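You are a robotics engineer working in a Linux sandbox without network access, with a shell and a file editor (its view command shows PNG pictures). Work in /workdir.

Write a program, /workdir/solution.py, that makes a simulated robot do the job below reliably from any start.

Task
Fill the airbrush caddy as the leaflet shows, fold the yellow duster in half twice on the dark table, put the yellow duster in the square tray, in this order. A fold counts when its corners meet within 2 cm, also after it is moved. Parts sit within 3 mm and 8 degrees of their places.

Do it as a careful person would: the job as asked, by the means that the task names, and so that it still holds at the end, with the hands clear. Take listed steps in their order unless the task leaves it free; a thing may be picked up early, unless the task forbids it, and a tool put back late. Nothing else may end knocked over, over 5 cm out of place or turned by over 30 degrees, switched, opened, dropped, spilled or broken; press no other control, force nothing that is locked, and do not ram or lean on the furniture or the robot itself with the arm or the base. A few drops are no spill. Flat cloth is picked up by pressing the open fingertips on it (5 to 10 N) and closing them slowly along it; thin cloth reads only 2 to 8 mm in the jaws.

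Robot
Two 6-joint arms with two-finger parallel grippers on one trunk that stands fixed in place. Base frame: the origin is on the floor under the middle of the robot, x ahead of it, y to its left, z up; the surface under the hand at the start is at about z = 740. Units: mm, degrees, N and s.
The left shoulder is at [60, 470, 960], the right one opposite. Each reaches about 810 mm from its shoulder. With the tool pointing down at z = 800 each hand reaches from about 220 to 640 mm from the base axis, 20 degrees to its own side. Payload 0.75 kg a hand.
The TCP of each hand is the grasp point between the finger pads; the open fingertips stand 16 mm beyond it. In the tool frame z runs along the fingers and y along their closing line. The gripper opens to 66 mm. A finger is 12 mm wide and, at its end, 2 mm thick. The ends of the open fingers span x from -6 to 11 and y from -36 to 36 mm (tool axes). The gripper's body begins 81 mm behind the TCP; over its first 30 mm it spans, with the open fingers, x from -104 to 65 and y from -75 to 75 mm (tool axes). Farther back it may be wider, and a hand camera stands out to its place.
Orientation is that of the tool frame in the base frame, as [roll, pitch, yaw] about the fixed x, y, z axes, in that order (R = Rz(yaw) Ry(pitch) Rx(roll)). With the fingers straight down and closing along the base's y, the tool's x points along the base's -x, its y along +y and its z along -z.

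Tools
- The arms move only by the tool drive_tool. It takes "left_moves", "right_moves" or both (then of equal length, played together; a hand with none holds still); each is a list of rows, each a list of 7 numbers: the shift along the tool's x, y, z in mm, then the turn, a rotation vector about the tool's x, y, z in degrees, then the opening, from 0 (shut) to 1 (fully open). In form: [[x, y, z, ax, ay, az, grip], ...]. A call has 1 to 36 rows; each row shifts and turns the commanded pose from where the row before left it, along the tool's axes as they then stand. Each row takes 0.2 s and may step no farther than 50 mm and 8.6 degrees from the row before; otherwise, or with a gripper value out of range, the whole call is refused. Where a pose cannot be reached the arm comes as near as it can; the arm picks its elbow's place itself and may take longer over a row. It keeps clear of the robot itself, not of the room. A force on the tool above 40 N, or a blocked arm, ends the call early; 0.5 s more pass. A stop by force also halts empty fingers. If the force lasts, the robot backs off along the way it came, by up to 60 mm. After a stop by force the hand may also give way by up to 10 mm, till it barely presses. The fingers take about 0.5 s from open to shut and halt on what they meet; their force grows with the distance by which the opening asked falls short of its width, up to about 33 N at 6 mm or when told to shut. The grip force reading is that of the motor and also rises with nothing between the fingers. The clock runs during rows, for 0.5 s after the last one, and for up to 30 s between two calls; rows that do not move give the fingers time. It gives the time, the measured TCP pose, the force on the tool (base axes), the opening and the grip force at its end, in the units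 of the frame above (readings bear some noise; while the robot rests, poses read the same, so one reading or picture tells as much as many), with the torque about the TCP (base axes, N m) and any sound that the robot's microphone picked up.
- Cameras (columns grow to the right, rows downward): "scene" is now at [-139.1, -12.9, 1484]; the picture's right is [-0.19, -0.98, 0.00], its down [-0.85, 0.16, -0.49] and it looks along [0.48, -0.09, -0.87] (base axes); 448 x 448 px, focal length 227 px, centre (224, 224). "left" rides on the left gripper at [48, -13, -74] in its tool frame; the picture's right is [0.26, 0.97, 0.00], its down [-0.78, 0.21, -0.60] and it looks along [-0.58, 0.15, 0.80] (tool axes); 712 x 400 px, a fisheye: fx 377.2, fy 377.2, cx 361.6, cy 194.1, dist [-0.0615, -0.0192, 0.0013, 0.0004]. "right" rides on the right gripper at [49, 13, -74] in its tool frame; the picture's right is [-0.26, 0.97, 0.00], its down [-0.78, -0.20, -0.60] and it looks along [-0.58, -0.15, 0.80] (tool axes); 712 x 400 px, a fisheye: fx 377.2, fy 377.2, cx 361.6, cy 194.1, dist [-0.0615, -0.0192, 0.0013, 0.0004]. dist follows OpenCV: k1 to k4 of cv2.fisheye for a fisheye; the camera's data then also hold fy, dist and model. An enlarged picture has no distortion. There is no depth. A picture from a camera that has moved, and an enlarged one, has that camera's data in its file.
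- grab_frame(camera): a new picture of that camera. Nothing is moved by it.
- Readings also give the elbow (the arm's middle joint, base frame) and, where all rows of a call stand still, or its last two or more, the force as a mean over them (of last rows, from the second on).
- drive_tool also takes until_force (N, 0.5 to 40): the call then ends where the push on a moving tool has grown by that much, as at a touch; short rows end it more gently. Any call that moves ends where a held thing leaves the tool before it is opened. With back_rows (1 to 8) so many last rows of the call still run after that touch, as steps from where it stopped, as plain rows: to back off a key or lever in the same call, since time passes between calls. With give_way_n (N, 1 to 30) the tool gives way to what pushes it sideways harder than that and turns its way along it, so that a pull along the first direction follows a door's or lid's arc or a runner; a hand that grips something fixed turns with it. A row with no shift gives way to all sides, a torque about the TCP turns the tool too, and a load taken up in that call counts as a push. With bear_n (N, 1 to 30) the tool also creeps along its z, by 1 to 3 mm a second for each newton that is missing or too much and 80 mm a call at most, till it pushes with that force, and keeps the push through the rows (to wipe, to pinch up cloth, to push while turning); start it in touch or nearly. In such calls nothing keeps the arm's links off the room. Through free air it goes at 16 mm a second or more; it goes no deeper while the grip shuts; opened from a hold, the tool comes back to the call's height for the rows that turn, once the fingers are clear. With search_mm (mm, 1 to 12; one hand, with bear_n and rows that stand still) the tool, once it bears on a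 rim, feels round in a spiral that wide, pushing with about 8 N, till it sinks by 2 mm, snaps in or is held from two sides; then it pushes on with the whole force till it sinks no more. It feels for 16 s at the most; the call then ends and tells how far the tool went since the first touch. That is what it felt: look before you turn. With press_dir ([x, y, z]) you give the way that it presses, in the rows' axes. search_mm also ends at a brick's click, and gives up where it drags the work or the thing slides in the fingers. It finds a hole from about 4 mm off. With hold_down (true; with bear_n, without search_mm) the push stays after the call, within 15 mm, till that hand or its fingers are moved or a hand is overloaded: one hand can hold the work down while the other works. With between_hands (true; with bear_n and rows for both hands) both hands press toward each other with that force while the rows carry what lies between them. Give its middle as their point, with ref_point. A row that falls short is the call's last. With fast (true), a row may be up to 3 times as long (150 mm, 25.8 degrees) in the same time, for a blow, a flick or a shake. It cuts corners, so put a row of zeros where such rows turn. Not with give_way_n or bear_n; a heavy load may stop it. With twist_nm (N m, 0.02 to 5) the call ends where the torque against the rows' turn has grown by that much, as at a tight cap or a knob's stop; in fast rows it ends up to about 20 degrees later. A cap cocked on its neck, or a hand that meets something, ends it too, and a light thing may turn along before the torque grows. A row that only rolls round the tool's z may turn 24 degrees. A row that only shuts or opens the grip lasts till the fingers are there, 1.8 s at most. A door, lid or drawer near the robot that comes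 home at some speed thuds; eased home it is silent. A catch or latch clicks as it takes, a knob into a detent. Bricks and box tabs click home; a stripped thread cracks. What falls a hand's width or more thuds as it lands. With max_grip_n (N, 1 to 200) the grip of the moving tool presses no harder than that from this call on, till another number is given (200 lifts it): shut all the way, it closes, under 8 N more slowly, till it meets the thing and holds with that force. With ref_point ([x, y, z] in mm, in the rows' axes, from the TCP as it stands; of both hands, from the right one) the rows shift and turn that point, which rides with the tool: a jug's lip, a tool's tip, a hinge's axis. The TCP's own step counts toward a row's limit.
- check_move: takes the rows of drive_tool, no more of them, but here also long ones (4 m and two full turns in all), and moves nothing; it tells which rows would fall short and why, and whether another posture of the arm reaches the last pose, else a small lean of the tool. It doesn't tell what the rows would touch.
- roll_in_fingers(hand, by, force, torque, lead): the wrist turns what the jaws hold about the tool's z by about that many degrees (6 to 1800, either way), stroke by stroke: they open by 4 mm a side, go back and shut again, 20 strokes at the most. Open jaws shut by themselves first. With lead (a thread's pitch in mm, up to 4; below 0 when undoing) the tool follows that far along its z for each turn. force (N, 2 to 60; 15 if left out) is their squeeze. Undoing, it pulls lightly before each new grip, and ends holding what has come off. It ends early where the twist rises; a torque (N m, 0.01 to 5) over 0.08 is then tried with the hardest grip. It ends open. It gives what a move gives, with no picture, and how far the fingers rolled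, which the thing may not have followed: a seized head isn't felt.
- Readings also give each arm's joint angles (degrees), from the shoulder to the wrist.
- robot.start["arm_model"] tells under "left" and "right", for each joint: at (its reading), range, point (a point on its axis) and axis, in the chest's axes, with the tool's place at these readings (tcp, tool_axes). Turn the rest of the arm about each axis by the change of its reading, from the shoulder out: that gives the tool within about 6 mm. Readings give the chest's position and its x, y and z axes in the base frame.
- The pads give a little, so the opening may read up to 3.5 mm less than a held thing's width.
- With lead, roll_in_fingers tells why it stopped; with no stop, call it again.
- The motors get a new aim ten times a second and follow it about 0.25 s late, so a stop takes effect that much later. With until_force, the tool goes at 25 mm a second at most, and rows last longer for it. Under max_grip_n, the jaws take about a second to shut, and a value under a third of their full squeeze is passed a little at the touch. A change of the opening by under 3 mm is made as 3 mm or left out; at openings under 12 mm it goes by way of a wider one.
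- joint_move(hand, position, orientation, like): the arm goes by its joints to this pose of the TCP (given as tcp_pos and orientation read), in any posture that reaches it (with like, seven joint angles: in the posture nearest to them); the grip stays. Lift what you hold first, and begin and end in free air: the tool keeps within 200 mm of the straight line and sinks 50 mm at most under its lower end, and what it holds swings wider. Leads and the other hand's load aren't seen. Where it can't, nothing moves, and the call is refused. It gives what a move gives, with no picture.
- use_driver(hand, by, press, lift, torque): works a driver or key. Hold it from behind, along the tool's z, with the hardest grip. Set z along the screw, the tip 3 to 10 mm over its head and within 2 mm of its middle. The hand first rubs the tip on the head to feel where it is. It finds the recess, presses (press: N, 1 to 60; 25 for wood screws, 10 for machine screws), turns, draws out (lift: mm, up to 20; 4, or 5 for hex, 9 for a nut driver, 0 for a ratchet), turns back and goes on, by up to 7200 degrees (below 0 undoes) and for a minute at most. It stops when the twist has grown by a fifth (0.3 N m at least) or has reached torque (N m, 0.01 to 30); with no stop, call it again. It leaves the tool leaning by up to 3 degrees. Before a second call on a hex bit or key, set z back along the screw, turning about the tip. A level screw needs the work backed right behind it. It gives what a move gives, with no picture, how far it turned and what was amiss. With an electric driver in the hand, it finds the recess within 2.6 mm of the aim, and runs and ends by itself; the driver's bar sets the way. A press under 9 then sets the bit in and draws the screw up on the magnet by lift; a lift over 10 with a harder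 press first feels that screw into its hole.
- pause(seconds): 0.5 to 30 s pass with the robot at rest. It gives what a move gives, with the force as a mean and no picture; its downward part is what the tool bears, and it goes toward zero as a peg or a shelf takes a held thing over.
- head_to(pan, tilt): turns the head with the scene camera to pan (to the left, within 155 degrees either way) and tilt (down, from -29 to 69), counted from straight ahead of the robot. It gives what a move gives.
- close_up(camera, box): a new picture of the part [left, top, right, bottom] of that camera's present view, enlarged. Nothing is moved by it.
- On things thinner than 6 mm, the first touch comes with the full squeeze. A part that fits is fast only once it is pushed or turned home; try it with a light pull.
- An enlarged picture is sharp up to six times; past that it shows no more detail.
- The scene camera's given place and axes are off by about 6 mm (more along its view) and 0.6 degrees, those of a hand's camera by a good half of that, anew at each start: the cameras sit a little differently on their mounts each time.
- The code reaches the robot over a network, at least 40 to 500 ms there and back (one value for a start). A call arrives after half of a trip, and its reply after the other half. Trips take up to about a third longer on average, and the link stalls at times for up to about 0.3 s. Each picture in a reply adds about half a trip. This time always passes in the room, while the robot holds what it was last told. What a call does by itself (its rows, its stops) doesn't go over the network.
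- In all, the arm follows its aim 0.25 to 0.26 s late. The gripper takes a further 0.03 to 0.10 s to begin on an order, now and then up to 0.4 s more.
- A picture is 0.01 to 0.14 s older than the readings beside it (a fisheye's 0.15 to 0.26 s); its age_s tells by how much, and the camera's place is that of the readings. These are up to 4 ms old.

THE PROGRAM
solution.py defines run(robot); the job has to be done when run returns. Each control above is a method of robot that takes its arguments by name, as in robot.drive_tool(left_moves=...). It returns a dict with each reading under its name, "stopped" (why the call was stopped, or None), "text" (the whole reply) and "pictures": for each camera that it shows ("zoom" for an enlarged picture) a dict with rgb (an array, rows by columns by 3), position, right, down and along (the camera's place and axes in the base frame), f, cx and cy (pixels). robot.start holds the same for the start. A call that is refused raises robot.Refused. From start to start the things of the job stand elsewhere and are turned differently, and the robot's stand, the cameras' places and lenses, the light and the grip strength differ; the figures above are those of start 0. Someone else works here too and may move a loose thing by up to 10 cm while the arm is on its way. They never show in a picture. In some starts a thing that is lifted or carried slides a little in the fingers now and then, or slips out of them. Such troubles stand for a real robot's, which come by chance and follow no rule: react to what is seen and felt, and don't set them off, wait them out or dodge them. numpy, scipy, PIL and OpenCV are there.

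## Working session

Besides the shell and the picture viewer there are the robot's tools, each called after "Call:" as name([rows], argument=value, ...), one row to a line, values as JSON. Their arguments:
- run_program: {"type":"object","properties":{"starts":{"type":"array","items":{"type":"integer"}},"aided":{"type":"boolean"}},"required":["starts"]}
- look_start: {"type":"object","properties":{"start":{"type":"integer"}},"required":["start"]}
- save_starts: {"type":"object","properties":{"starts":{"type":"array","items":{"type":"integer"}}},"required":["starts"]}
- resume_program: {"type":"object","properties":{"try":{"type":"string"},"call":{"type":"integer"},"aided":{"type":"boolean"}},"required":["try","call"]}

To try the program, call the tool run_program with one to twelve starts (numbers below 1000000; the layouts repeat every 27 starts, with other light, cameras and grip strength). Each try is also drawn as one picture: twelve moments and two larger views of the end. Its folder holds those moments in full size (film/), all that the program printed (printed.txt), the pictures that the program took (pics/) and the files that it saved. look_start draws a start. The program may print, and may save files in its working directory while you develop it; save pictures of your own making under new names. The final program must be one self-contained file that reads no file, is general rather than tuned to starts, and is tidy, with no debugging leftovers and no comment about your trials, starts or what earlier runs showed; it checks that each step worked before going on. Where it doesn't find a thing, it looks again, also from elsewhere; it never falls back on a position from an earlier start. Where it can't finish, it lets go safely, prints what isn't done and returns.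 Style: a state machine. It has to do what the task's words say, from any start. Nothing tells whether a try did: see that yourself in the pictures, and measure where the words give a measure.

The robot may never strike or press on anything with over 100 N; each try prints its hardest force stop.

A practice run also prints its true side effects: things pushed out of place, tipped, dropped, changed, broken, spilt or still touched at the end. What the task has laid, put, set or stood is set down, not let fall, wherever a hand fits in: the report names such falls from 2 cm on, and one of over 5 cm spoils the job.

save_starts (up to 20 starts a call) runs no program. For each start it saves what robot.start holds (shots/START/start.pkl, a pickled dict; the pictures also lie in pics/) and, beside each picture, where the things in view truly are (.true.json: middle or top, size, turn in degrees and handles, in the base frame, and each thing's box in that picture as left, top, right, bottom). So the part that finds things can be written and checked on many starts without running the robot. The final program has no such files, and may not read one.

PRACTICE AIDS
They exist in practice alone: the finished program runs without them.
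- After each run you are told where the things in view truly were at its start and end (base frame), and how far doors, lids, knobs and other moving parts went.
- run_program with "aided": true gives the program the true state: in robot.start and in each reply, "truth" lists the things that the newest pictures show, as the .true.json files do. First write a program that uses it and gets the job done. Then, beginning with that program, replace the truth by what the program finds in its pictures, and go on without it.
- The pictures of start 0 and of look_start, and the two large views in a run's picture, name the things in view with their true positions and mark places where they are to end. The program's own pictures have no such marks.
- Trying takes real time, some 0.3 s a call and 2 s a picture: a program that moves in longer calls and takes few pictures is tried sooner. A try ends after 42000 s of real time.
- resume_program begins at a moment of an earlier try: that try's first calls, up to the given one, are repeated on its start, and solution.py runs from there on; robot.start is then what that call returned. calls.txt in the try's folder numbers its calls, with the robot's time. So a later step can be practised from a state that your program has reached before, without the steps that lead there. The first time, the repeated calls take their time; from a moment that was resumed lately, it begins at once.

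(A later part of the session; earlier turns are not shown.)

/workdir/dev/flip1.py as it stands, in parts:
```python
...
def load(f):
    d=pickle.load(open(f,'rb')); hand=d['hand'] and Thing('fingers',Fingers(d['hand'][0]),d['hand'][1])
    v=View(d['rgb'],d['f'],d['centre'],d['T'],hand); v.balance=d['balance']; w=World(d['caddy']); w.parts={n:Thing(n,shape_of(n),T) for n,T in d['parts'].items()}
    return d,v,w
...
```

```bash
cd /workdir; cat src/80_job.py; cat dev/drv/v.py; cat dev/drv/c11.py; cat dev/drv/util.py
```

```text
# ----------------------------------------------------------------- the job

class Job:
    """The state machine. Each state is a method that gives the next state."""
    PARTS = ['airbrush', *KIT]
    WORK_AREA = [np.array([500, y, BOARD_Z]) for y in (130, -250, 480)]

    def __init__(self, robot):
        self.link = Link(robot)
        self.head, self.arms = Head(self.link), [Arm(self.link, name) for name in ('left', 'right')]
        self.world = self.planner = self.view = None
        self.placed, self.failures, self.undone = [], Counter(), []

    def run(self, state):
        while state is not None:
            save_job(self, state.__name__)  # dev
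            try:
                state = state()
            except Trouble as trouble:
                note('TROUBLE', state.__name__, trouble)  # dev
                state = self.after(trouble, state)
        if self.undone:
            print('Not done:', '; '.join(dict.fromkeys(self.undone)))

    @property
    def waiting(self):
        """The parts that still have to go in, in the leaflet's order."""
        return [name for name in self.PARTS if name not in self.placed and self.failures[name] < 7]

    def after(self, trouble, state):
        """Count a failure and choose the state that recovers from it."""
        if state == self.fill and self.waiting:
            self.failures[self.waiting[0]] += 1
            return self.free_hands
        self.failures[state.__name__] += 1
        if self.failures[state.__name__] < 5:
            return self.free_hands if self.waiting else self.free_duster
        self.undone.append(str(trouble))
        return None if state == self.finish else self.finish

    def alone(self, arm):
        """Get one arm ready to work, with the other out of its way."""
        for other in self.arms:
            if other is not arm:
                park(self.world, other)
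        if not arm.calibrated:
            calibrate(self.world, arm)
            if arm.side < 0 and self.world.duster is not None:
                calibrate_over_duster(self.world, arm)
        return arm

    def look_over(self, target):
        """A view of the scene camera with both hands out of it."""
        for arm in self.arms:
            park(self.world, arm)
        view = self.head.survey(target)
        balance(view, self.head.tones)
        return view

    def locate_caddy(self):
        for target in self.WORK_AREA:
            view = self.look_over(target)
            try:
                if self.world is not None and self.head.confirms(view, self.world):
                    return view
                caddy = self.head.level(view, find_caddy(view))
            except Trouble:
                continue
            if self.world is None:
                self.world = World(caddy)
                self.planner = Planner(self.world, self.arms)
            self.world.set_caddy(caddy)
            for name in self.placed:
                self.world.parts[name] = self.world.parts[name].at(self.world.place(name))
            reference = board_tones(view, self.world)
            self.head.tones = view.balance = self.head.tones if reference is None else reference
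            return view
        raise Trouble('the caddy is not found')

    def survey(self):
        """Find the caddy, the duster and every part that is not yet in its place."""
        view = self.locate_caddy()
        world = self.world
        try:
            world.duster = Cloth(view)
        except Trouble:
            world.duster = None
        loose = [name for name in self.PARTS if name not in self.placed]
        world.parts = {name: world.parts[name] for name in self.placed}
        for name in loose:
            part = Thing(name, shape_of(name), world.place(name))
            if self.failures[name] and merit_of(view, part, world.others() + [world.caddy]) > 0.85:
                world.parts[name] = part
        world.parts.update(Finder(view, world).find([name for name in loose if name not in world.parts]))
        return self.seek if self.missing() else self.fill

    def missing(self):
        """The parts that are not found, or only faintly after a faint match has proved wrong."""
        parts, misled = self.world.parts, [name for name, _ in self.world.disproved]
        return [name for name in self.waiting if name not in parts or (name in misled and parts[name].merit < 0.85)]

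    def seek(self):
        """Look for missing parts to both sides, then from above with a hand camera."""
        world, missing = self.world, self.missing()
        spots = carry(world.caddy.T, [(x, y, 0) for y in (0, -190, 190, -380) for x in (-190, -20)])
        for index, target in enumerate(self.WORK_AREA[1:] + list(spots)):
            if index < 2:
                view = self.look_over(target)
            else:
                arm = self.alone(self.arms[int(target[1] < -100)])
                hover(world, arm, target, 300)
                view = arm.look(frame_at(target, 130))
            for name, part in Finder(view, world).find(missing).items():
                if name not in world.parts or part.merit > world.parts[name].merit:
                    world.parts[name] = part
            missing = [name for name in missing if name not in world.parts or world.parts[name].merit < 0.8]
            if not missing:
                break
        return self.fill

    def fill(self):
        """Take the next part one move nearer to its place."""
        if not self.waiting:
            return self.review
        name, world = self.waiting[0], self.world
        if name not in world.parts:
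            raise Trouble(f'the {name} is not found')
        if not world.parts[name].plain or self.failures[name] >= 2:
            examine(world, self.alone(self.arms[int(world.parts[name].middle[1] < -120)]), name)
        move = self.planner.next_move(world.parts[name], self.failures[name])
        note('PLAN', name, move.arm.name, move.final, move.cost, move.width, move.pick[:3, 2], move.goal[:3, 3], move.arm.calibration.joints(move.pick), move.arm.calibration.joints(move.place))  # dev
        self.alone(move.arm)
        Handler(world, move).run()
        self.failures[name] += 0.5
        return self.recheck

    def tick_off(self, name):
        self.world.parts[name] = Thing(name, shape_of(name), self.world.place(name))
        self.placed.append(name)

    def recheck(self):
        """Tick the next part off if it was last seen in its place, or near it and a closer look shows it there."""
        for name in self.waiting[:1]:
            part = self.world.parts.get(name)
            note('RESULT', name, part and np.array(self.world.error(part)), part and part.plain)  # dev
            if part is not None and self.world.error(part)[0] < 6:
                if (part.plain and self.world.fits(part)) or is_seated(self.world, self.alone(self.arms[0]), name):
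                    self.tick_off(name)
        return self.fill

    def free_hands(self):
        """Put down what a hand still holds and draw it back."""
        for arm in self.arms:
            if arm.held is not None and arm.opening > 5:
                name = arm.held.name
                arm.move(clear_above(self.world, arm, arm.T, load_cloud(arm), least=5), pace=0.3, free=False)
                Handler(self.world, self.planner.rid(arm, self.failures[name] < 2.5 and not self.failures['free_hands'])).put()
            arm.held = None
            if not arm.parked and self.world is not None:
                withdraw(self.world, arm)
        self.failures['free_hands'] = 0
        if self.world is not None:
            self.recheck()
        return self.survey

    def review(self):
        """See that every part is still in its place, and give those that were left out a second round."""
        view, world = self.locate_caddy(), self.world
        self.failures['review'] += 1
        if self.failures['review'] > 2:
            return self.see_duster
        for name in list(self.placed):
            merit = merit_of(view, world.parts[name], world.others(name) + [world.caddy])
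            note('review', name, merit, np.array(world.parts[name].why))  # dev
            if merit < 0.72 and not is_seated(world, self.alone(self.arms[0]), name):
                self.placed.remove(name)
        for name in set(self.PARTS) - set(self.placed):
            self.failures[name] = min(self.failures[name], 3)
        return self.survey if self.waiting else self.see_duster

    def see_duster(self):
        """Find the duster and the tray, and tell by its outline what is to be done with it next."""
        world = self.world
        for shift in ((-130, -414, 0), (-130, -250, 0), (-100, -600, 0)):
            view = self.look_over(at_height(world.caddy.T[:3, 3] + shift, 0))
            try:
                world.duster = duster = Cloth(view)
                if world.tray is None or norm(duster.middle - world.tray.middle) > 90:
                    world.tray = find_tray(view)
            except Trouble:
                continue
            seen(self, view)  # dev
            if duster.whole:
                break
        else:
            raise Trouble('the duster and the tray are not seen')
        if norm(duster.middle - world.tray.middle) < 45:
            return self.finish
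        return {0: self.fold_once, 1: self.fold_again, 2: self.stow}.get(duster.folds, self.spread)

    def fold_once(self):
        for arm in self.arms[::-1]:
            if not arm.knows_duster:
                calibrate_over_duster(self.world, self.alone(arm))
        fold_once(self.world, *self.arms)
        return self.see_duster

    def fold_again(self):
        fold_again(self.world, *self.arms)
        return self.see_duster

    def stow(self):
        self.failures['stow'] += 1
        stow(self.world, *self.arms)
        return self.see_duster if self.failures['stow'] < 5 else self.finish

    def spread(self):
        self.undone.append('the duster is rumpled')
        return self.finish

    def free_duster(self):
        """Lower the duster where a hand still holds it, let go and draw back."""
        for arm in self.arms:
            if not arm.parked:
                if 0.4 < arm.opening < 15 and tips(arm)[2] > TABLE_Z + 30:
                    arm.move(shifted(arm.T, Z * (TABLE_Z + 26 - tips(arm)[2])), pace=0.3, free=False)
        for arm in self.arms:
            if not arm.parked:
                arm.set_opening(44)
                withdraw(self.world, arm)
        return self.see_duster

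    def finish(self):
        self.undone += [f'the {name} is not in the caddy' for name in self.PARTS if name not in self.placed]
        for arm in self.arms:
            if arm.held is None:
                park(self.world, arm)
        return None


def run(robot):
    job = Job(robot)
    job.run(job.survey)
LIMIT = 0
def variant(n):
    g = n // 27
    return dict(rise=((0, 0), (1.2, 0), [(3, 4.5), (3, 6.5), (4, 6), (2, 5)][g % 4], (0, 0), (6, 0)), push=[0, 10][g // 4 % 2], drop=[9, 14][g // 8 % 2], stow=0)
def limit(n): return 58 if n >= 3000 else 0

def mark(view, tag, points):
    im = view.rgb.copy()
    for k, (u, v) in enumerate(view.project(np.array(points))): cv2.circle(im, (int(np.clip(u, -99, 9999)), int(np.clip(v, -99, 9999))), 5, [(0, 255, 255), (255, 0, 255), (255, 0, 0), (255, 0, 0)][k], 2)
    dump(im, f'{_stage[0]} {tag}')
def probe(tag, arms=(), extra=None):
    job = _job[0]; tag = f'{_stage[0]} {tag}'
    if not arms: dump(job.head.glance(frame_at(at_height(np.mean([tips(a) for a in job.arms if not a.parked] or [job.world.duster.middle], 0), 60), 170)).rgb, tag)
    for arm in arms: dump(arm.look(frame_at(at_height(tips(arm), 5), 50)).rgb, tag)
    record(job, tag, extra)
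def record(job, tag, extra=None):
    tell(_last[0], tag); d = truth_things(_last[0]).get('yellow duster')
    with open('et.pkl', 'ab') as f: pickle.dump(dict(tag=tag, c=d and np.array(d['own_corners']) + getattr(job, 'offset', 0), top=d and d.get('top_z'), tips=np.array([tips(a) for a in job.arms]), T=[a.T for a in job.arms], jaws=[a.opening for a in job.arms], P=dict(P), extra=extra), f)
def seen(job, view):
    d = job.world.duster; tag = {0: 'flat', 1: 'half', 2: 'quarter', None: 'rumpled'}[d.folds]
    if norm(d.middle - job.world.tray.middle) < 80: tag = 'stowed'
    t = truth_things(_last[0]).get('yellow duster')
    if d.folds == 0 and t: job.offset = (d.corners.mean(0) - np.mean(t['own_corners'], 0)) * (1, 1, 0)
    pickle.dump(dict(rgb=view.rgb, f=view.f, centre=view.centre, T=view.T, balance=view.balance), open(f"{tag}_{_state['calls']}.pkl", 'wb'))
    note('cloth', tag, d.corners[:, :2].ravel(), d.size, d.area, d.whole, 'tray', job.world.tray.middle); record(job, tag); wall(tag)
    dump(job.head.glance(frame_at(d.middle, 150)).rgb, tag); _stage[0] = str((d.folds or 0) + 1)
def two(key, value, k=2):
    v = list(P[key]); v[k] = value; P[key] = tuple(v)
def on_duster(job):
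    d = job.world and job.world.duster
    if not d: return []
    hull = cv2.convexHull(np.float32(d.outline[:, :2]))
    return [n for n, p in job.world.parts.items() if cv2.pointPolygonTest(hull, tuple(map(float, p.middle[:2])), True) > -38]
_t0 = time.time(); _n = [0, 0]
Job.review0 = Job.review
Job.review = lambda self: self.review0() if _n[1] else self.see_duster
def _waiting(self):
    late = time.time() - _t0 > _n[1] * 60
    return [n for n in self.PARTS if n not in self.placed and self.failures[n] < 4 and (not late or n in on_duster(self) or any(a.held and a.held.name == n for a in self.arms))]
Job.waiting = property(_waiting)
def run(robot):
    wall('start'); n = int(os.getcwd().split('start')[-1]) if 'start' in os.getcwd() else 0
    for k, v in variant(n).items(): two(k, v) if isinstance(P[k], tuple) and not isinstance(v, tuple) else P.update({k: v})
    _n[:] = n, limit(n)
    if n >= 3000: Job.see_duster = lambda self: self.finish
    if not P['stow']: Job.stow = lambda self: self.finish
    note('P', str(variant(n))); job = _job[0] = Job(robot)
    quiet(lambda: job.run(job.survey)); wall('end')

def judged(under):
    job = _job[0]; t = truth_things(_last[0]).get('yellow duster')
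    if not t: return under
    c = np.array(t['own_corners']); low = np.sort(c[:, 2])[-2] - tips(job.arms[0])[2]; note('JUDGED', under, low)
    return float(low < -16)

def dump(rgb, tag):
    _state['n'] += 1; os.makedirs('ov', exist_ok=True); name = f"{_state['calls']:03d}_{_state['n']:03d}"
    im = rgb[:, :, ::-1].copy(); cv2.putText(im, name + ' ' + tag, (5, 22), 0, .6, (0, 255, 0), 2); cv2.imwrite(f'ov/{name}_c_{tag.replace(" ", "_")}.jpg', im)
def tell(r, tag):
    d = truth_things(r).get('yellow duster')
    if d:
        c = np.array(d['own_corners'])
        note('TRUTH', tag, str(c.astype(int).tolist()), d.get('lies_open'), d.get('top_z'), 'pairs', norm(c[0] - c[3]), norm(c[1] - c[2]), 'all', norm(c[:, None] - c).max())
def handsnap(arm, tag, points=None):
    v = arm.look(frame_at(carry(arm.T, (0, 0, 16)), 55) if points is None else points); dump(v.rgb, tag); return v
def cloth_look(job, tag):
    view = job.look_over(job.world.duster.middle - 100 * Y); tell(_last[0], tag)
    pickle.dump(dict(rgb=view.rgb, f=view.f, centre=view.centre, T=view.T, balance=view.balance), open(f'{tag}.pkl', 'wb'))
    job.world.duster = d = Cloth(view); note('cloth', d.corners[:, :2].ravel(), d.area, d.whole)
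    dump(job.head.glance(frame_at(d.middle, 140)).rgb, tag); return view
_last = [None]; _job = [None]; _call2 = Link.call
def _keep(self, c, **k):
    _last[0] = r = _call2(self, c, **k); return r
Link.call = _keep
def snap(job, tag, half=160):
    dump(job.head.glance(frame_at((job.world.tray.middle if 'tray' in _state else job.world.duster.middle) + 40 * Z - 20 * X, half)).rgb, tag); tell(_last[0], tag)
def wall(tag): note('WALL', tag, time.strftime('%H:%M:%S'))
def clear_duster(robot):
    wall('start'); job = Job(robot); job.survey(); d = job.world.duster
    hull = cv2.convexHull(np.float32(d.outline[:, :2]))
    on = [n for n, p in job.world.parts.items() if cv2.pointPolygonTest(hull, tuple(map(float, p.middle[:2])), True) > -38]
    note('ON', str(on))
    Job.waiting = property(lambda self: [n for n in self.PARTS if n in on and n not in self.placed and self.failures[n] < 4])
    job.run(job.fill); cloth_look(job, 'cleared')
    job.alone(job.arms[0]); calibrate_over_duster(job.world, job.arms[0], 2); job.alone(job.arms[1])
    return job

def quiet(f):
    import traceback
    try: f()
    except Exception as e: note('CRASH', traceback.format_exc()[-700:])
```

```bash
cd /workdir; sed -n 1,400p src/35_scene.py | awk '/def yellow_outline/,0' | head -230; grep -n "yellowness" -A8 src/30_vision.py | head -50
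```

```text
def yellow_outline(view, low, high, height):
    """The outline of the largest yellow patch in a rectangle at one height, and its area."""
    flat, covered = view.from_above(low, high, height, 1)
    image = tones(cv2.GaussianBlur(flat, (0, 0), 0.8)) - view.balance
    mask = cv2.morphologyEx(np.uint8(Colours(image).yellowness * covered > 0.5), cv2.MORPH_OPEN, np.ones((3, 3), np.uint8))
    # The sheen on a fold is paler than the rest.
    mask |= cv2.morphologyEx(mask, cv2.MORPH_CLOSE, np.ones((15, 15), np.uint8)) & (image[..., 2] > 0.22) & (image[..., 0] > -0.1)
    contours = cv2.findContours(mask, cv2.RETR_EXTERNAL, cv2.CHAIN_APPROX_NONE)[0]
    if not contours or max(map(cv2.contourArea, contours)) < 150:
        raise Trouble('the duster is not seen')
    contour = max(contours, key=cv2.contourArea)
    return np.c_[contour[:, 0, ::-1] + low, np.full(len(contour), height)], cv2.contourArea(contour)


def cloth_rim(view, near, reach=50):
    """The duster's outline round a place."""
    return yellow_outline(view, near[:2] - reach, near[:2] + reach, near[2])[0]


def cloth_corner(view, near, outward, reach=50):
    """The duster's corner that points outward, sought round a place."""
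    rim, outward = cloth_rim(view, near, reach), unit(outward)
    along = rim @ outward
    corner = rim[along > along.max() - 1].mean(0) + outward
    if abs(corner - near).max() > reach - 3 or not view.visible(corner + np.outer((2, 4), outward), []).all():
        raise Trouble("the duster's corner is not seen")
    return corner


class Cloth:
    """The duster's outline and corners as a view shows them, taken to lie at one height."""

    def __init__(self, view, height=TABLE_Z + 1):
        rim, self.area = yellow_outline(view, (150, -800), (850, 700), height)
        if self.area < 6000:
            raise Trouble('the duster is not seen')
        self.whole = view.covers(view.project(rim), 6).all()
        self.middle = rim.mean(0)
        self.outline = rim + unit(rim - self.middle) * 0.5
        self.heading = (cv2.minAreaRect(np.float32(rim[:, :2]))[2] + 45) % 90 - 45
        self.size = np.ptp(rim @ turn(Z * self.heading), axis=0)[:2]
        # Near right, far right, far left, near left.
        self.corners = np.array([self.outline[np.argmax(self.outline @ towards(self.heading + diagonal))]
                                 for diagonal in (-135, -45, 45, 135)])

    @property
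    def folds(self):
        """How many folds the outline's size tells of; None where it fits no number."""
        for folds, size in enumerate(((262, 262), (262, 132), (135, 135))):
            if abs(self.size - size).max() < 30 and self.area > 0.8 * self.size.prod():
                return folds
        return None

    def edge_near(self, point, outward):
        """Where a line through a point leaves the duster."""
        offsets = self.outline - point
        along = offsets @ outward
        return point + outward * along[norm(offsets - np.outer(along, outward)) < 5].max(initial=-99)

    def landmark(self):
        smooth = sum(np.roll(self.outline, k, 0) for k in range(-2, 3))[::4] / 5
        return Thing('duster', Flat(smooth - self.middle), pose(position=self.middle), spread([1.5, 1.5, 1], 0.3))


def find_tray(view):
    """The tray, as a light square on dark ground."""
    low, step, half = np.array([150, -800]), 4.0, 42
    flat, covered = view.from_above(low, (850, 700), TABLE_Z + 12, step)
    image = tones(flat) - view.balance
    light = np.clip(image[..., 0] - 2 * abs(image[..., 2] - 0.12) + 0.25, 0, 0.4) / 0.4
    cells = np.dstack(np.meshgrid(*[np.arange(-half, half + 1) * step] * 2, [0], indexing='ij'))
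    best = (-1, None)
    for heading in range(-45, 45, 5):
        out = abs(cells @ turn(Z * heading)).max(-1)
        inside, border = np.float32(out < 92), np.float32((out > 108) & (out < 120))
        score = (cv2.filter2D(np.float32(light * covered), -1, inside / inside.sum())
                 - cv2.filter2D(np.float32(np.where(covered, light, 0.7)), -1, border / border.sum()))
        cell = np.unravel_index(score.argmax(), score.shape)
        if score[cell] > best[0]:
            best = (score[cell], pose(turn(Z * heading), (*(low + np.array(cell) * step), TABLE_Z)))
    note('tray match', best[0], best[1][:3, 3])  # dev
    if best[0] < 0.5:
        raise Trouble('the tray is not seen')
    tray = Thing('tray', TRAY, best[1])
    found = search(tray, view, spread([4, 4, 0.3], [0.1, 0.1, 2]))
    return tray.at(found.T) if found.found > 0.5 else tray
51:    def yellowness(self):
52-        """1 on yellow cloth in any light, 0 on wood and on grey."""
53-        return np.clip((self.image[..., 2] - 0.35) / 0.4, 0, 1) * (abs(self.image[..., 1] - 0.22) < 0.17)
54-
55-    def __missing__(self, material):
56-        if material in ('chrome', 'mirror'):
57-            self[material] = 30 / (self.backdrop + 22)
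58-        elif material.endswith(' label'):
59-            self[material] = np.maximum(self[material.split()[0]], self['white'])
```

```bash
cd /workdir; cat dev/dry8.py; cat dev/an10.py; cat dev/ov.py; cat dev/nt.sh; cat dev/build.py; ls runs | tail -30
```

```text
from fake import *
CENTRES={0:(422,-174),1:(472,-124),2:(472,-74),3:(472,-174),4:(422,-74),5:(522,-24),6:(422,-24),8:(522,26),9:(472,-24),10:(522,-124),18:(422,27),21:(422,-124),26:(522,-124)}
RealCloth=Cloth
def fake_cloth(c,sx,sy,h=-1.3):
    d=object.__new__(RealCloth); k=np.array([(-1,-1,0),(1,-1,0),(1,1,0),(-1,1,0)])*(sx/2,sy/2,0)@turn(Z*h).T+(*c,741); d.corners=k; d.middle=k.mean(0); d.area=sx*sy; d.whole=True; d.size=np.array([sx,sy])
    d.outline=np.vstack([np.linspace(k[i],k[(i+1)%4],200) for i in range(4)]); d.heading=h; return d
for k in('probe','mark','dump','save_job','record','seen'): G[k]=lambda *a,**k:None
last={}
def cc(view,near,out,reach=0):
    if view is not None and view.hand is not None:
        arm=last['arm']; loc=carry(inverse(view.T),near); off=np.arctan2(norm(loc[:2]),loc[2]); L=arm.lens
        uv=unit(loc[:2])*off*(1+np.polyval([*L['dist'][::-1],0],off**2))*L['f']+(L['cx'],L['cy']); last.setdefault('v',[]).append(int(uv[1]))
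    last['c']=near; return near
G['cloth_corner']=cc; G['cloth_rim']=lambda v,e:e[None]; Head.glance=lambda s,p:None
lk=Arm.look
def look(s,p): last['arm']=s; return lk(s,p)
Arm.look=look
lg,tk=Pinch.let_go,Pinch.take
def let(s): last['att']=s.attitudes.ravel().astype(int).tolist(); last['grip']=s.leans.astype(int).tolist(); lg(s); s.arms[0].link.robot.width=0.
def take(s,p): s.arms[0].link.robot.width=4; tk(s,p)
Pinch.let_go,Pinch.take=let,take
def lo(s,t):
    for a in s.arms: park(s.world,a)
Job.look_over=lo
import traceback
def after(s,t,state): out.append(f"FAIL {t} "+' '.join(x.name+str(x.lineno) for x in traceback.extract_tb(t.__traceback__)[2:7])); [park(None,a) for a in s.arms]; return s.see_duster
Job.after=after
exec(sys.argv[1]) if len(sys.argv)>1 else 0
for n,c in CENTRES.items():
    if len(sys.argv)>2 and str(n) not in sys.argv[2].split(','): continue
    open('notes.txt','w'); t0=time.time()
    f=Fake('005_start6'); job=Job(f); job.world=w=World(pose(None,(c[0]+130,c[1]+314,750))); tray=Thing('tray',TRAY,pose(None,(c[0],c[1]-271,740))); G['find_tray']=lambda v:tray
    for name in Job.PARTS: w.parts[name]=Thing(name,shape_of(name),w.place(name))
    job.placed=list(Job.PARTS)
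    for a in job.arms: park(None,a); a.calibrated=True
    y=np.clip(-110,c[1]-271+(206 if c[0]<500 else 186),c[1]+314-235); x=max(c[0]-25,422); out=[]
    seq=[fake_cloth((c[0]+12,c[1]+27) if n==26 else c,263,260),fake_cloth((x,y),260,133,0),fake_cloth((max(c[0]-50,420),max(y,c[1]-271+200)),135,133,0),fake_cloth((c[0],c[1]-271),135,135)]
    def nxt(v):
        if 'grip' in last: out.append(f"{last['grip']}{last['att']} v{last.get('v')}")
        last.clear(); return seq.pop(0)
    G['Cloth']=nxt
    job.run(job.see_duster)
    print(n,c,' | '.join(out).replace(', ',','),round(f.t),round(time.time()-t0),flush=True)
from an9 import *
for d in runs(sys.argv[1]):
    R=recs(d)
    if not R: print(d,'none'); continue
    P=R[0]['P']; L=open(d+'/notes.txt').read().split('\n')
    print('==',d.split('start')[1],*[f'{k}={P[k]}' for k in sys.argv[3].split(',') if k],[l.split('] ',1)[1][8:60] for l in L if 'TROUBLE' in l or 'CRASH' in l])
    for r in R:
        c=r['c']
        if c is None or not re.match(sys.argv[2],r['tag']): continue
        if r['tag'][0] in '1h': print('  ',r['tag'].ljust(11),'bot y',v(c[[1,0],1]),'near',v(c[2]-c[1]),'far',v(c[3]-c[0]),'tipz',v(r['tips'][:,2]-740),np.round(r['jaws'],1).tolist() if max(r['jaws'])<20 else '')
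        else: print('  ',r['tag'].ljust(11),v(c[0]),*[v(c[k]-c[0]) for k in(3,2,1)],'ALL',round(np.linalg.norm(c[:,None]-c,axis=-1).max()),np.round(r['jaws'],1).tolist() if min(r['jaws'])<20 else '')
import sys,glob,cv2,numpy as np
# usage: ov.py size run:pattern ...
size=int(sys.argv[1]); ims=[]
for a in sys.argv[2:]:
    r,pats=a.split(':')
    for p in pats.split(','):
        for f in sorted(glob.glob(f'/workdir/runs/{r}/ov/*{p}*.jpg')): ims.append(cv2.resize(cv2.imread(f),(size,size),interpolation=cv2.INTER_AREA))
cols=min(len(ims),2000//size); ims+=[ims[0]*0]*(-len(ims)%cols)
cv2.imwrite('/workdir/dev/a.png',np.vstack([np.hstack(ims[i:i+cols]) for i in range(0,len(ims),cols)]))
#!/bin/bash
# nt.sh RUN_start from to
awk -v a=$2 -v b=$3 '{n=substr($1,2)+0; if ($1 ~ /^\[[0-9]+$/) cur=n; if (cur>=a && cur<=b) print}' /workdir/runs/$1/notes.txt | cut -c1-${4:-260}
import glob,sys,re
src=''.join(open(f).read() for f in sorted(glob.glob('/workdir/src/*.py')))
if len(sys.argv)>1:
    src+=open('/workdir/dev/hooks.py').read()+''.join(open(f'/workdir/dev/drv/{a}.py').read() for a in sys.argv[1:])
else:
    src=''.join(l for l in src.splitlines(True) if not l.rstrip().endswith('# dev'))
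compile(src,'solution.py','exec'); open('/workdir/solution.py','w').write(src); print(len(src.splitlines()),'lines')
023_start1317
023_start999
024_start1352
024_start1353
025_start1354
025_start1355
026_start1381
026_start1413
026_start1443
026_start1463
026_start1522
026_start1547
026_start1582
026_start1658
026_start3030
026_start3038
026_start3039
026_start3047
027_start1674
027_start1675
027_start1676
027_start1677
027_start1678
027_start1679
027_start1681
027_start1682
027_start1683
027_start1684
027_start1687
027_start1689
```

```bash
cd /workdir/dev; python an10.py 026 '.*' push,drop,rise | head -150; ls ../runs/026_start1381/ov | grep _c_
```

```text
== 1381 push=0 drop=9 rise=((0, 0), (1.2, 0), (2, 5), (0, 0), (6, 0)) ['fold_again the duster is not in the fingers', 'fold_again a pose is out of reach']
   flat        (559,-210,741) (-263,7,0) (-259,267,0) (4,260,0) ALL 372 
   1 before    bot y (50,-210) near (-263,7,0) far (-263,7,0) tipz (10,9) 
   1 held      bot y (55,-205) near (-232,1,18) far (-231,10,16) tipz (19,16) [2.4, 2.4]
   1 turned    bot y (10,8) near (-2,-4,236) far (-10,-9,234) tipz (251,250) [2.4, 2.4]
   1 half down bot y (-40,-36) near (7,-144,113) far (0,-151,106) tipz (111,106) [2.4, 2.4]
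   1 at 66     bot y (-45,-32) near (7,-80,71) far (3,-79,72) tipz (71,71) [2.4, 2.4]
   1 at 40     bot y (-45,-32) near (5,-54,42) far (1,-54,44) tipz (41,42) [2.4, 2.4]
   1 laid      bot y (-45,-28) near (3,-34,13) far (-1,-35,18) tipz (13,16) [2.4, 2.4]
   1 opened    bot y (-45,-28) near (2,-9,13) far (-5,-12,15) tipz (31,29) 
   1 stroked   bot y (-45,-27) near (1,1,1) far (-6,-1,8) tipz (1,2) [0.0, 0.0]
   1 smoothed  bot y (-45,-28) near (1,-4,12) far (-5,-7,14) tipz (28,23) [0.0, 0.0]
   half        bot y (-45,-28) near (1,-4,12) far (-5,-7,14) tipz (298,299) 
   2 before    (546,-28,741) (-5,-7,14) (-258,-21,12) (-259,-17,0) ALL 260 
   2 held      (536,-24,741) (-5,-8,14) (-232,-23,26) (-228,-25,18) ALL 235 [7.3, 0.0]
   half        bot y (-43,-24) near (-3,-1,3) far (-5,-8,14) tipz (296,292) 
   2 before    (536,-24,741) (-5,-8,14) (-253,-20,7) (-250,-19,4) ALL 254 
   half        bot y (-44,-25) near (-2,-2,4) far (-5,-7,14) tipz (295,293) 
   2 before    (536,-25,741) (-5,-7,14) (-255,-21,6) (-253,-19,2) ALL 256 
   2 held      (526,-21,741) (-4,-8,14) (-229,-21,14) (-227,-24,17) ALL 230 [3.1, 2.8]
   2 taken     (516,-17,741) (-4,-8,14) (-223,-23,48) (-221,-26,51) ALL 229 [3.1, 2.8]
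   2 taken     (516,-17,741) (-4,-8,14) (-222,-23,49) (-220,-27,52) ALL 229 [3.1, 2.8]
   2 risen     (471,-13,741) (-4,-8,14) (-181,-25,109) (-179,-29,112) ALL 213 [3.1, 2.8]
   2 at 66     (477,-14,741) (-5,-8,14) (-72,0,73) (-70,-3,76) ALL 103 [3.1, 2.8]
   2 at 40     (477,-14,741) (-5,-7,14) (-45,2,48) (-43,-1,51) ALL 67 [3.1, 2.8]
   2 laid      (477,-13,741) (-6,0,9) (-29,4,17) (-27,1,20) ALL 34 [3.1, 2.8]
   2 opened    (477,-13,741) (-4,0,2) (13,8,13) (-13,-2,20) ALL 29 
   2 stroked   (479,-14,740) (-4,0,1) (12,8,14) (7,0,7) ALL 22 [0.0, 0.0]
   2 smoothed  (479,-14,741) (-4,0,2) (14,8,13) (1,2,16) ALL 23 [0.0, 0.0]
   quarter     (479,-14,741) (-4,0,2) (14,8,13) (1,2,16) ALL 23 
== 1413 push=10 drop=9 rise=((0, 0), (1.2, 0), (3, 4.5), (0, 0), (6, 0)) ['fold_again a pose is out of reach']
   flat        (608,-152,741) (-263,7,0) (-259,267,0) (4,260,0) ALL 372 
   1 before    bot y (108,-152) near (-263,7,0) far (-263,7,0) tipz (12,11) 
   1 held      bot y (102,-158) near (-221,8,7) far (-231,18,16) tipz (20,16) [2.0, 2.4]
   1 turned    bot y (29,33) near (8,4,210) far (2,-5,230) tipz (251,249) [1.7, 2.4]
   1 half down bot y (-35,-14) near (18,-119,94) far (12,-141,113) tipz (107,112) [1.7, 2.4]
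   1 at 66     bot y (-30,-18) near (11,-92,51) far (5,-81,66) tipz (65,65) [1.7, 2.4]
   1 at 40     bot y (-30,-18) near (10,-67,30) far (3,-49,47) tipz (43,45) [1.7, 2.4]
   1 laid      bot y (-20,-15) near (9,-48,2) far (0,-35,17) tipz (11,15) [1.7, 2.4]
   1 opened    bot y (-20,-16) near (6,-49,4) far (-5,-36,4) tipz (31,33) 
   1 stroked   bot y (-21,-14) near (3,-43,2) far (-3,-32,3) tipz (3,2) [0.0, 0.0]
   1 smoothed  bot y (-20,-14) near (3,-46,3) far (-4,-32,4) tipz (27,23) [0.0, 0.0]
   half        bot y (-20,-14) near (3,-46,3) far (-4,-32,4) tipz (302,302) 
   2 before    (560,-14,741) (-4,-32,4) (-255,-54,3) (-260,-6,0) ALL 261 
   half        bot y (-20,-14) near (3,-45,3) far (-4,-32,4) tipz (298,294) 
   2 before    (560,-14,741) (-4,-32,4) (-256,-51,3) (-259,-6,0) ALL 261 
   2 held      (541,-8,741) (-2,-31,4) (-242,-69,20) (-211,-14,14) ALL 252 [2.7, 3.4]
   2 taken     (532,-13,741) (-3,-31,4) (-232,-64,62) (-206,-9,48) ALL 249 [2.7, 3.4]
   2 taken     (532,-13,741) (-3,-31,4) (-232,-64,62) (-206,-9,48) ALL 249 [2.7, 3.4]
   2 risen     (474,-24,741) (-6,-29,5) (-185,-48,134) (-175,2,108) ALL 233 [2.7, 3.4]
   2 at 66     (473,-24,741) (-6,-30,5) (-77,-61,98) (-79,-9,73) ALL 139 [2.7, 3.4]
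   2 at 40     (473,-24,741) (-6,-30,5) (-47,-59,72) (-54,-7,47) ALL 104 [2.7, 3.4]
   2 laid      (473,-23,741) (-6,-31,6) (-35,-62,40) (-37,-8,15) ALL 82 [2.7, 3.4]
   2 opened    (472,-24,741) (-4,-31,4) (11,-52,1) (-20,-14,22) ALL 53 
   2 stroked   (473,-25,741) (-3,-32,2) (12,-53,2) (-7,-9,12) ALL 54 [0.0, 0.0]
   2 smoothed  (474,-25,741) (-4,-32,3) (11,-53,1) (-15,-11,22) ALL 54 [0.0, 0.0]
   quarter     (474,-25,741) (-4,-32,3) (11,-53,1) (-15,-11,22) ALL 54 
== 1443 push=10 drop=9 rise=((0, 0), (1.2, 0), (3, 6.5), (0, 0), (6, 0)) ['fold_again a pose is out of reach']
   flat        (559,-166,741) (-263,7,0) (-259,267,0) (4,260,0) ALL 372 
   1 before    bot y (94,-166) near (-263,7,0) far (-263,7,0) tipz (11,9) 
   1 held      bot y (93,-167) near (-229,4,19) far (-231,13,18) tipz (20,19) [2.2, 2.2]
   1 turned    bot y (15,19) near (2,0,235) far (-4,-5,233) tipz (254,249) [2.2, 2.2]
   1 half down bot y (-28,-19) near (6,-140,110) far (1,-149,112) tipz (110,112) [2.2, 2.2]
   1 at 66     bot y (-26,-21) near (2,-78,68) far (-2,-80,66) tipz (69,65) [2.2, 2.2]
   1 at 40     bot y (-26,-20) near (5,-54,41) far (1,-53,47) tipz (42,45) [2.2, 2.2]
   1 laid      bot y (-27,-18) near (2,-33,15) far (-1,-34,16) tipz (16,14) [2.2, 2.2]
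   1 opened    bot y (-27,-18) near (1,-17,14) far (-8,-15,15) tipz (30,30) 
   1 stroked   bot y (-26,-16) near (1,-4,1) far (-8,1,3) tipz (1,3) [0.0, 0.0]
   1 smoothed  bot y (-25,-16) near (-1,-8,12) far (-7,-5,12) tipz (28,30) [0.0, 0.0]
   half        bot y (-25,-16) near (-1,-8,12) far (-7,-5,12) tipz (300,302) 
   2 before    (547,-16,741) (-7,-5,12) (-261,-17,12) (-260,-9,0) ALL 262 
   half        bot y (-23,-16) near (0,-8,11) far (-7,-5,12) tipz (296,295) 
   2 before    (547,-16,741) (-7,-5,12) (-259,-15,11) (-259,-7,0) ALL 260 
   2 held      (551,-10,741) (-20,6,12) (-241,-15,17) (-243,-14,22) ALL 244 [2.2, 1.6]
   2 taken     (539,-7,741) (-20,6,12) (-233,-18,50) (-233,-17,55) ALL 240 [2.2, 1.6]
   2 taken     (539,-7,741) (-20,6,12) (-232,-17,50) (-233,-16,55) ALL 240 [2.2, 1.6]
   2 risen     (491,-3,741) (-20,6,12) (-191,-22,110) (-192,-21,115) ALL 225 [2.2, 1.6]
   2 at 66     (509,-8,741) (-18,9,12) (-78,11,74) (-79,12,79) ALL 112 [2.2, 1.6]
   2 at 40     (509,-8,741) (-18,9,12) (-54,11,47) (-54,12,52) ALL 76 [2.2, 1.6]
   2 laid      (511,-10,741) (-18,15,6) (-38,13,16) (-38,14,21) ALL 46 [2.2, 1.6]
   2 opened    (510,-9,741) (-17,14,6) (-18,10,18) (-28,16,13) ALL 35 
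   2 stroked   (511,-9,741) (-17,14,4) (-10,7,14) (-28,16,11) ALL 34 [0.0, 0.0]
   2 smoothed  (511,-9,741) (-17,15,5) (-11,10,16) (-28,16,13) ALL 35 [0.0, 0.0]
   quarter     (511,-9,741) (-17,15,5) (-11,10,16) (-28,16,13) ALL 35 
== 1463 push=10 drop=9 rise=((0, 0), (1.2, 0), (4, 6), (0, 0), (6, 0)) ['fold_again only one layer is in the fingers', 'fold_again only one layer is in the fingers', 'fold_again only one layer is in the fingers', 'fold_again only one layer is in the fingers', 'fold_again the move was stopped: stopped in row 4 (r']
   flat        (647,-168,741) (-263,7,0) (-259,268,0) (4,261,0) ALL 373 
   1 before    bot y (93,-168) near (-263,7,0) far (-263,7,0) tipz (11,12) 
   1 held      bot y (88,-172) near (-233,7,19) far (-233,17,16) tipz (19,16) [2.3, 2.5]
   1 turned    bot y (16,9) near (-4,-14,236) far (-13,-11,230) tipz (250,247) [2.2, 2.3]
   1 half down bot y (-40,-39) near (2,-141,110) far (-6,-146,112) tipz (110,111) [2.2, 2.3]
   1 at 66     bot y (-42,-37) near (3,-80,67) far (-3,-83,67) tipz (68,64) [2.2, 2.3]
   1 at 40     bot y (-42,-36) near (5,-54,43) far (-1,-55,49) tipz (44,46) [2.2, 2.3]
   1 laid      bot y (-43,-27) near (2,-29,12) far (-4,-44,19) tipz (12,16) [2.2, 2.3]
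   1 opened    bot y (-43,-28) near (2,4,13) far (-7,5,14) tipz (23,27) 
   1 stroked   bot y (-42,-28) near (2,7,10) far (-7,3,16) tipz (2,4) [0.0, 0.0]
   1 smoothed  bot y (-41,-28) near (2,5,12) far (-7,5,14) tipz (27,28) [0.0, 0.0]
   half        bot y (-41,-28) near (2,5,12) far (-7,5,14) tipz (298,303) 
   2 before    (622,-28,741) (-7,5,14) (-258,-8,12) (-260,-13,0) ALL 260 
   2 held      (630,-27,741) (-11,7,13) (-245,-6,24) (-258,-18,0) ALL 259 [1.7, 1.6]
   2 taken     (615,-34,741) (-10,7,13) (-229,3,55) (-258,-20,3) ALL 259 [1.6, 1.6]
   2 taken     (615,-34,741) (-10,7,13) (-229,3,55) (-258,-20,3) ALL 259 [1.6, 1.6]
   2 opened    (616,-34,741) (-10,6,13) (-260,-3,10) (-257,-16,0) ALL 260 
   half        bot y (-50,-34) near (-3,13,10) far (-10,6,13) tipz (299,296) 
   2 before    (616,-34,741) (-10,6,13) (-260,-3,10) (-257,-16,0) ALL 260 
   2 held      (623,-33,741) (-10,7,13) (-242,-5,25) (-254,-20,0) ALL 255 [1.7, 1.6]
   2 taken     (616,-30,741) (-10,7,13) (-235,-6,55) (-255,-31,1) ALL 257 [1.7, 1.6]
   2 taken     (616,-30,741) (-10,7,13) (-235,-6,55) (-255,-31,1) ALL 257 [1.7, 1.6]
   2 opened    (616,-30,741) (-10,7,13) (-257,-12,16) (-255,-30,0) ALL 258 
   half        bot y (-60,-30) near (-2,18,16) far (-10,7,13) tipz (300,297) 
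   2 before    (616,-30,741) (-10,7,13) (-257,-12,16) (-255,-30,0) ALL 258 
   2 held      (616,-27,741) (-10,6,13) (-234,-11,25) (-253,-40,0) ALL 256 [1.8, 2.5]
   2 taken     (608,-27,741) (-10,6,13) (-228,-10,59) (-252,-58,0) ALL 259 [1.8, 2.5]
   2 taken     (608,-27,741) (-10,6,13) (-228,-10,59) (-252,-58,1) ALL 259 [1.8, 2.5]
   2 opened    (609,-28,741) (-10,6,13) (-258,-16,15) (-256,-42,0) ALL 259 
   half        bot y (-70,-28) near (-2,26,15) far (-10,6,13) tipz (298,297) 
   2 before    (609,-28,741) (-10,6,13) (-258,-16,15) (-256,-42,0) ALL 259 
   2 held      (610,-26,741) (-10,6,13) (-240,-12,29) (-255,-41,1) ALL 258 [2.0, 7.7]
   2 taken     (594,-25,741) (-10,6,13) (-229,-11,58) (-248,-66,0) ALL 257 [1.8, 2.5]
   2 taken     (594,-25,741) (-10,6,13) (-229,-11,59) (-248,-66,0) ALL 257 [1.8, 2.5]
   2 opened    (593,-25,741) (-9,6,13) (-260,-22,10) (-252,-50,0) ALL 261 
   half        bot y (-75,-25) near (-8,28,10) far (-9,6,13) tipz (300,297) 
   2 before    (593,-25,741) (-9,6,13) (-260,-22,10) (-252,-50,0) ALL 261 
== 1522 push=0 drop=14 rise=((0, 0), (1.2, 0), (3, 4.5), (0, 0), (6, 0)) []
   flat        (659,-262,741) (-263,7,0) (-259,267,0) (4,260,0) ALL 372 
   1 before    bot y (-2,-262) near (-263,7,0) far (-263,7,0) tipz (11,10) 
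   1 held      bot y (-0,-260) near (-231,3,17) far (-232,10,17) tipz (18,17) [2.1, 2.4]
   1 turned    bot y (9,6) near (-2,-9,235) far (-12,-10,229) tipz (252,245) [2.1, 2.1]
   1 half down bot y (-42,-38) near (3,-142,109) far (-5,-148,112) tipz (111,111) [2.1, 1.8]
   1 at 66     bot y (-43,-36) near (4,-77,66) far (0,-81,70) tipz (70,67) [2.1, 1.8]
   1 at 40     bot y (-43,-36) near (2,-53,41) far (-3,-57,44) tipz (44,41) [2.1, 1.8]
   1 laid      bot y (-44,-29) near (1,-28,12) far (-5,-41,26) tipz (15,23) [2.1, 1.8]
   1 opened    bot y (-44,-29) near (0,-21,10) far (-8,-48,4) tipz (31,40) 
   1 stroked   bot y (-42,-28) near (0,-17,2) far (-12,-50,4) tipz (2,4) [0.0, 0.0]
   1 smoothed  bot y (-42,-28) near (0,-9,13) far (-14,-51,3) tipz (25,28) [0.0, 0.0]
   half        bot y (-42,-28) near (0,-9,13) far (-14,-51,3) tipz (300,302) 
   2 before    (630,-28,741) (-13,-51,4) (-260,-26,12) (-260,-14,1) ALL 262 
   2 held      (619,-10,741) (-9,-53,4) (-230,-47,22) (-228,-41,21) ALL 236 [5.2, 2.1]
   2 taken     (607,-9,741) (-9,-48,4) (-219,-46,52) (-218,-40,50) ALL 230 [5.2, 2.1]
   2 taken     (607,-9,741) (-9,-48,4) (-219,-46,52) (-218,-40,51) ALL 230 [5.2, 2.1]
   2 risen     (529,-22,741) (-9,-47,4) (-181,-35,116) (-179,-30,114) ALL 218 [5.2, 2.1]
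   2 at 66     (528,-22,741) (-9,-46,7) (-71,-23,79) (-69,-18,77) ALL 109 [5.2, 2.1]
   2 at 40     (528,-22,741) (-8,-44,7) (-45,-22,54) (-44,-17,52) ALL 74 [5.2, 2.1]
   2 laid      (528,-22,741) (-5,-39,6) (-30,-20,25) (-29,-15,23) ALL 44 [4.9, 2.1]
   2 opened    (528,-23,741) (-4,-39,3) (17,-21,7) (-5,-17,12) ALL 39 
   2 stroked   (529,-24,740) (-5,-38,5) (16,-20,9) (-7,-16,12) ALL 39 [0.0, 0.0]
   2 smoothed  (529,-23,741) (-5,-39,3) (16,-21,8) (-7,-17,11) ALL 39 [0.0, 0.0]
   quarter     (529,-23,741) (-5,-39,3) (16,-21,8) (-7,-17,11) ALL 39 
== 1547 push=0 drop=14 rise=((0, 0), (1.2, 0), (3, 6.5), (0, 0), (6, 0)) []
   flat        (661,-112,741) (-263,7,0) (-259,268,0) (4,261,0) ALL 373 
   1 before    bot y (149,-112) near (-263,7,0) far (-263,7,0) tipz (10,11) 
132_080_c_flat.jpg
157_091_c_1_edge.jpg
158_092_c_1_edge.jpg
162_093_c_1_before.jpg
166_094_c_1_held.jpg
167_095_c_1_held.jpg
170_096_c_1_turned.jpg
172_097_c_1_half_down.jpg
173_098_c_1_corner.jpg
174_099_c_1_corner.jpg
176_100_c_1_corner.jpg
177_101_c_1_corner.jpg
180_102_c_1_at_66.jpg
182_103_c_1_at_40.jpg
183_104_c_1_corner.jpg
184_105_c_1_corner.jpg
188_106_c_1_laid.jpg
189_107_c_1_laid.jpg
192_108_c_1_opened.jpg
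193_109_c_1_opened.jpg
198_110_c_1_stroked.jpg
199_111_c_1_stroked.jpg
201_112_c_1_smoothed.jpg
202_113_c_1_smoothed.jpg
214_115_c_half.jpg
217_116_c_2_edge.jpg
218_117_c_2_edge.jpg
222_118_c_2_before.jpg
226_119_c_2_held.jpg
227_120_c_2_held.jpg
241_122_c_half.jpg
244_123_c_2_edge.jpg
245_124_c_2_edge.jpg
249_125_c_2_before.jpg
264_127_c_half.jpg
267_128_c_2_edge.jpg
268_129_c_2_edge.jpg
272_130_c_2_before.jpg
276_131_c_2_held.jpg
277_132_c_2_held.jpg
279_133_c_2_under.jpg
280_134_c_2_taken.jpg
281_135_c_2_taken.jpg
282_136_c_2_taken.jpg
284_137_c_2_risen.jpg
285_138_c_2_corner.jpg
286_139_c_2_corner.jpg
288_140_c_2_corner.jpg
289_141_c_2_corner.jpg
293_142_c_2_at_66.jpg
295_143_c_2_at_40.jpg
296_144_c_2_corner.jpg
297_145_c_2_corner.jpg
300_146_c_2_laid.jpg
301_147_c_2_laid.jpg
304_148_c_2_opened.jpg
305_149_c_2_opened.jpg
309_150_c_2_stroked.jpg
310_151_c_2_stroked.jpg
312_152_c_2_smoothed.jpg
313_153_c_2_smoothed.jpg
324_155_c_quarter.jpgException ignored on flushing sys.stdout:
BrokenPipeError: [Errno 32] Broken pipe
```

```bash
cd /workdir/dev; python ov.py 400 026_start1381:c_1_held,c_1_laid,c_1_opened,c_1_smoothed,115_c_half,c_2_laid,c_2_opened,c_2_smoothed,c_quarter; grep -i "duster" ../runs/026_start1381/printed.txt | head; cat ../start0/pics/000_scene.true.json 2>/dev/null | python -c "
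import json,sys
d=json.load(sys.stdin)
for t in (d if isinstance(d,list) else d.get('things',d)):
    if 'duster' in json.dumps(t) or 'tray' in json.dumps(t): print(json.dumps(t)[:900])
"
```

```text
Traceback (most recent call last):
  File "<string>", line 3, in <module>
    d=json.load(sys.stdin)
json.decoder.JSONDecodeError: Expecting value: line 1 column 1 (char 0)
```

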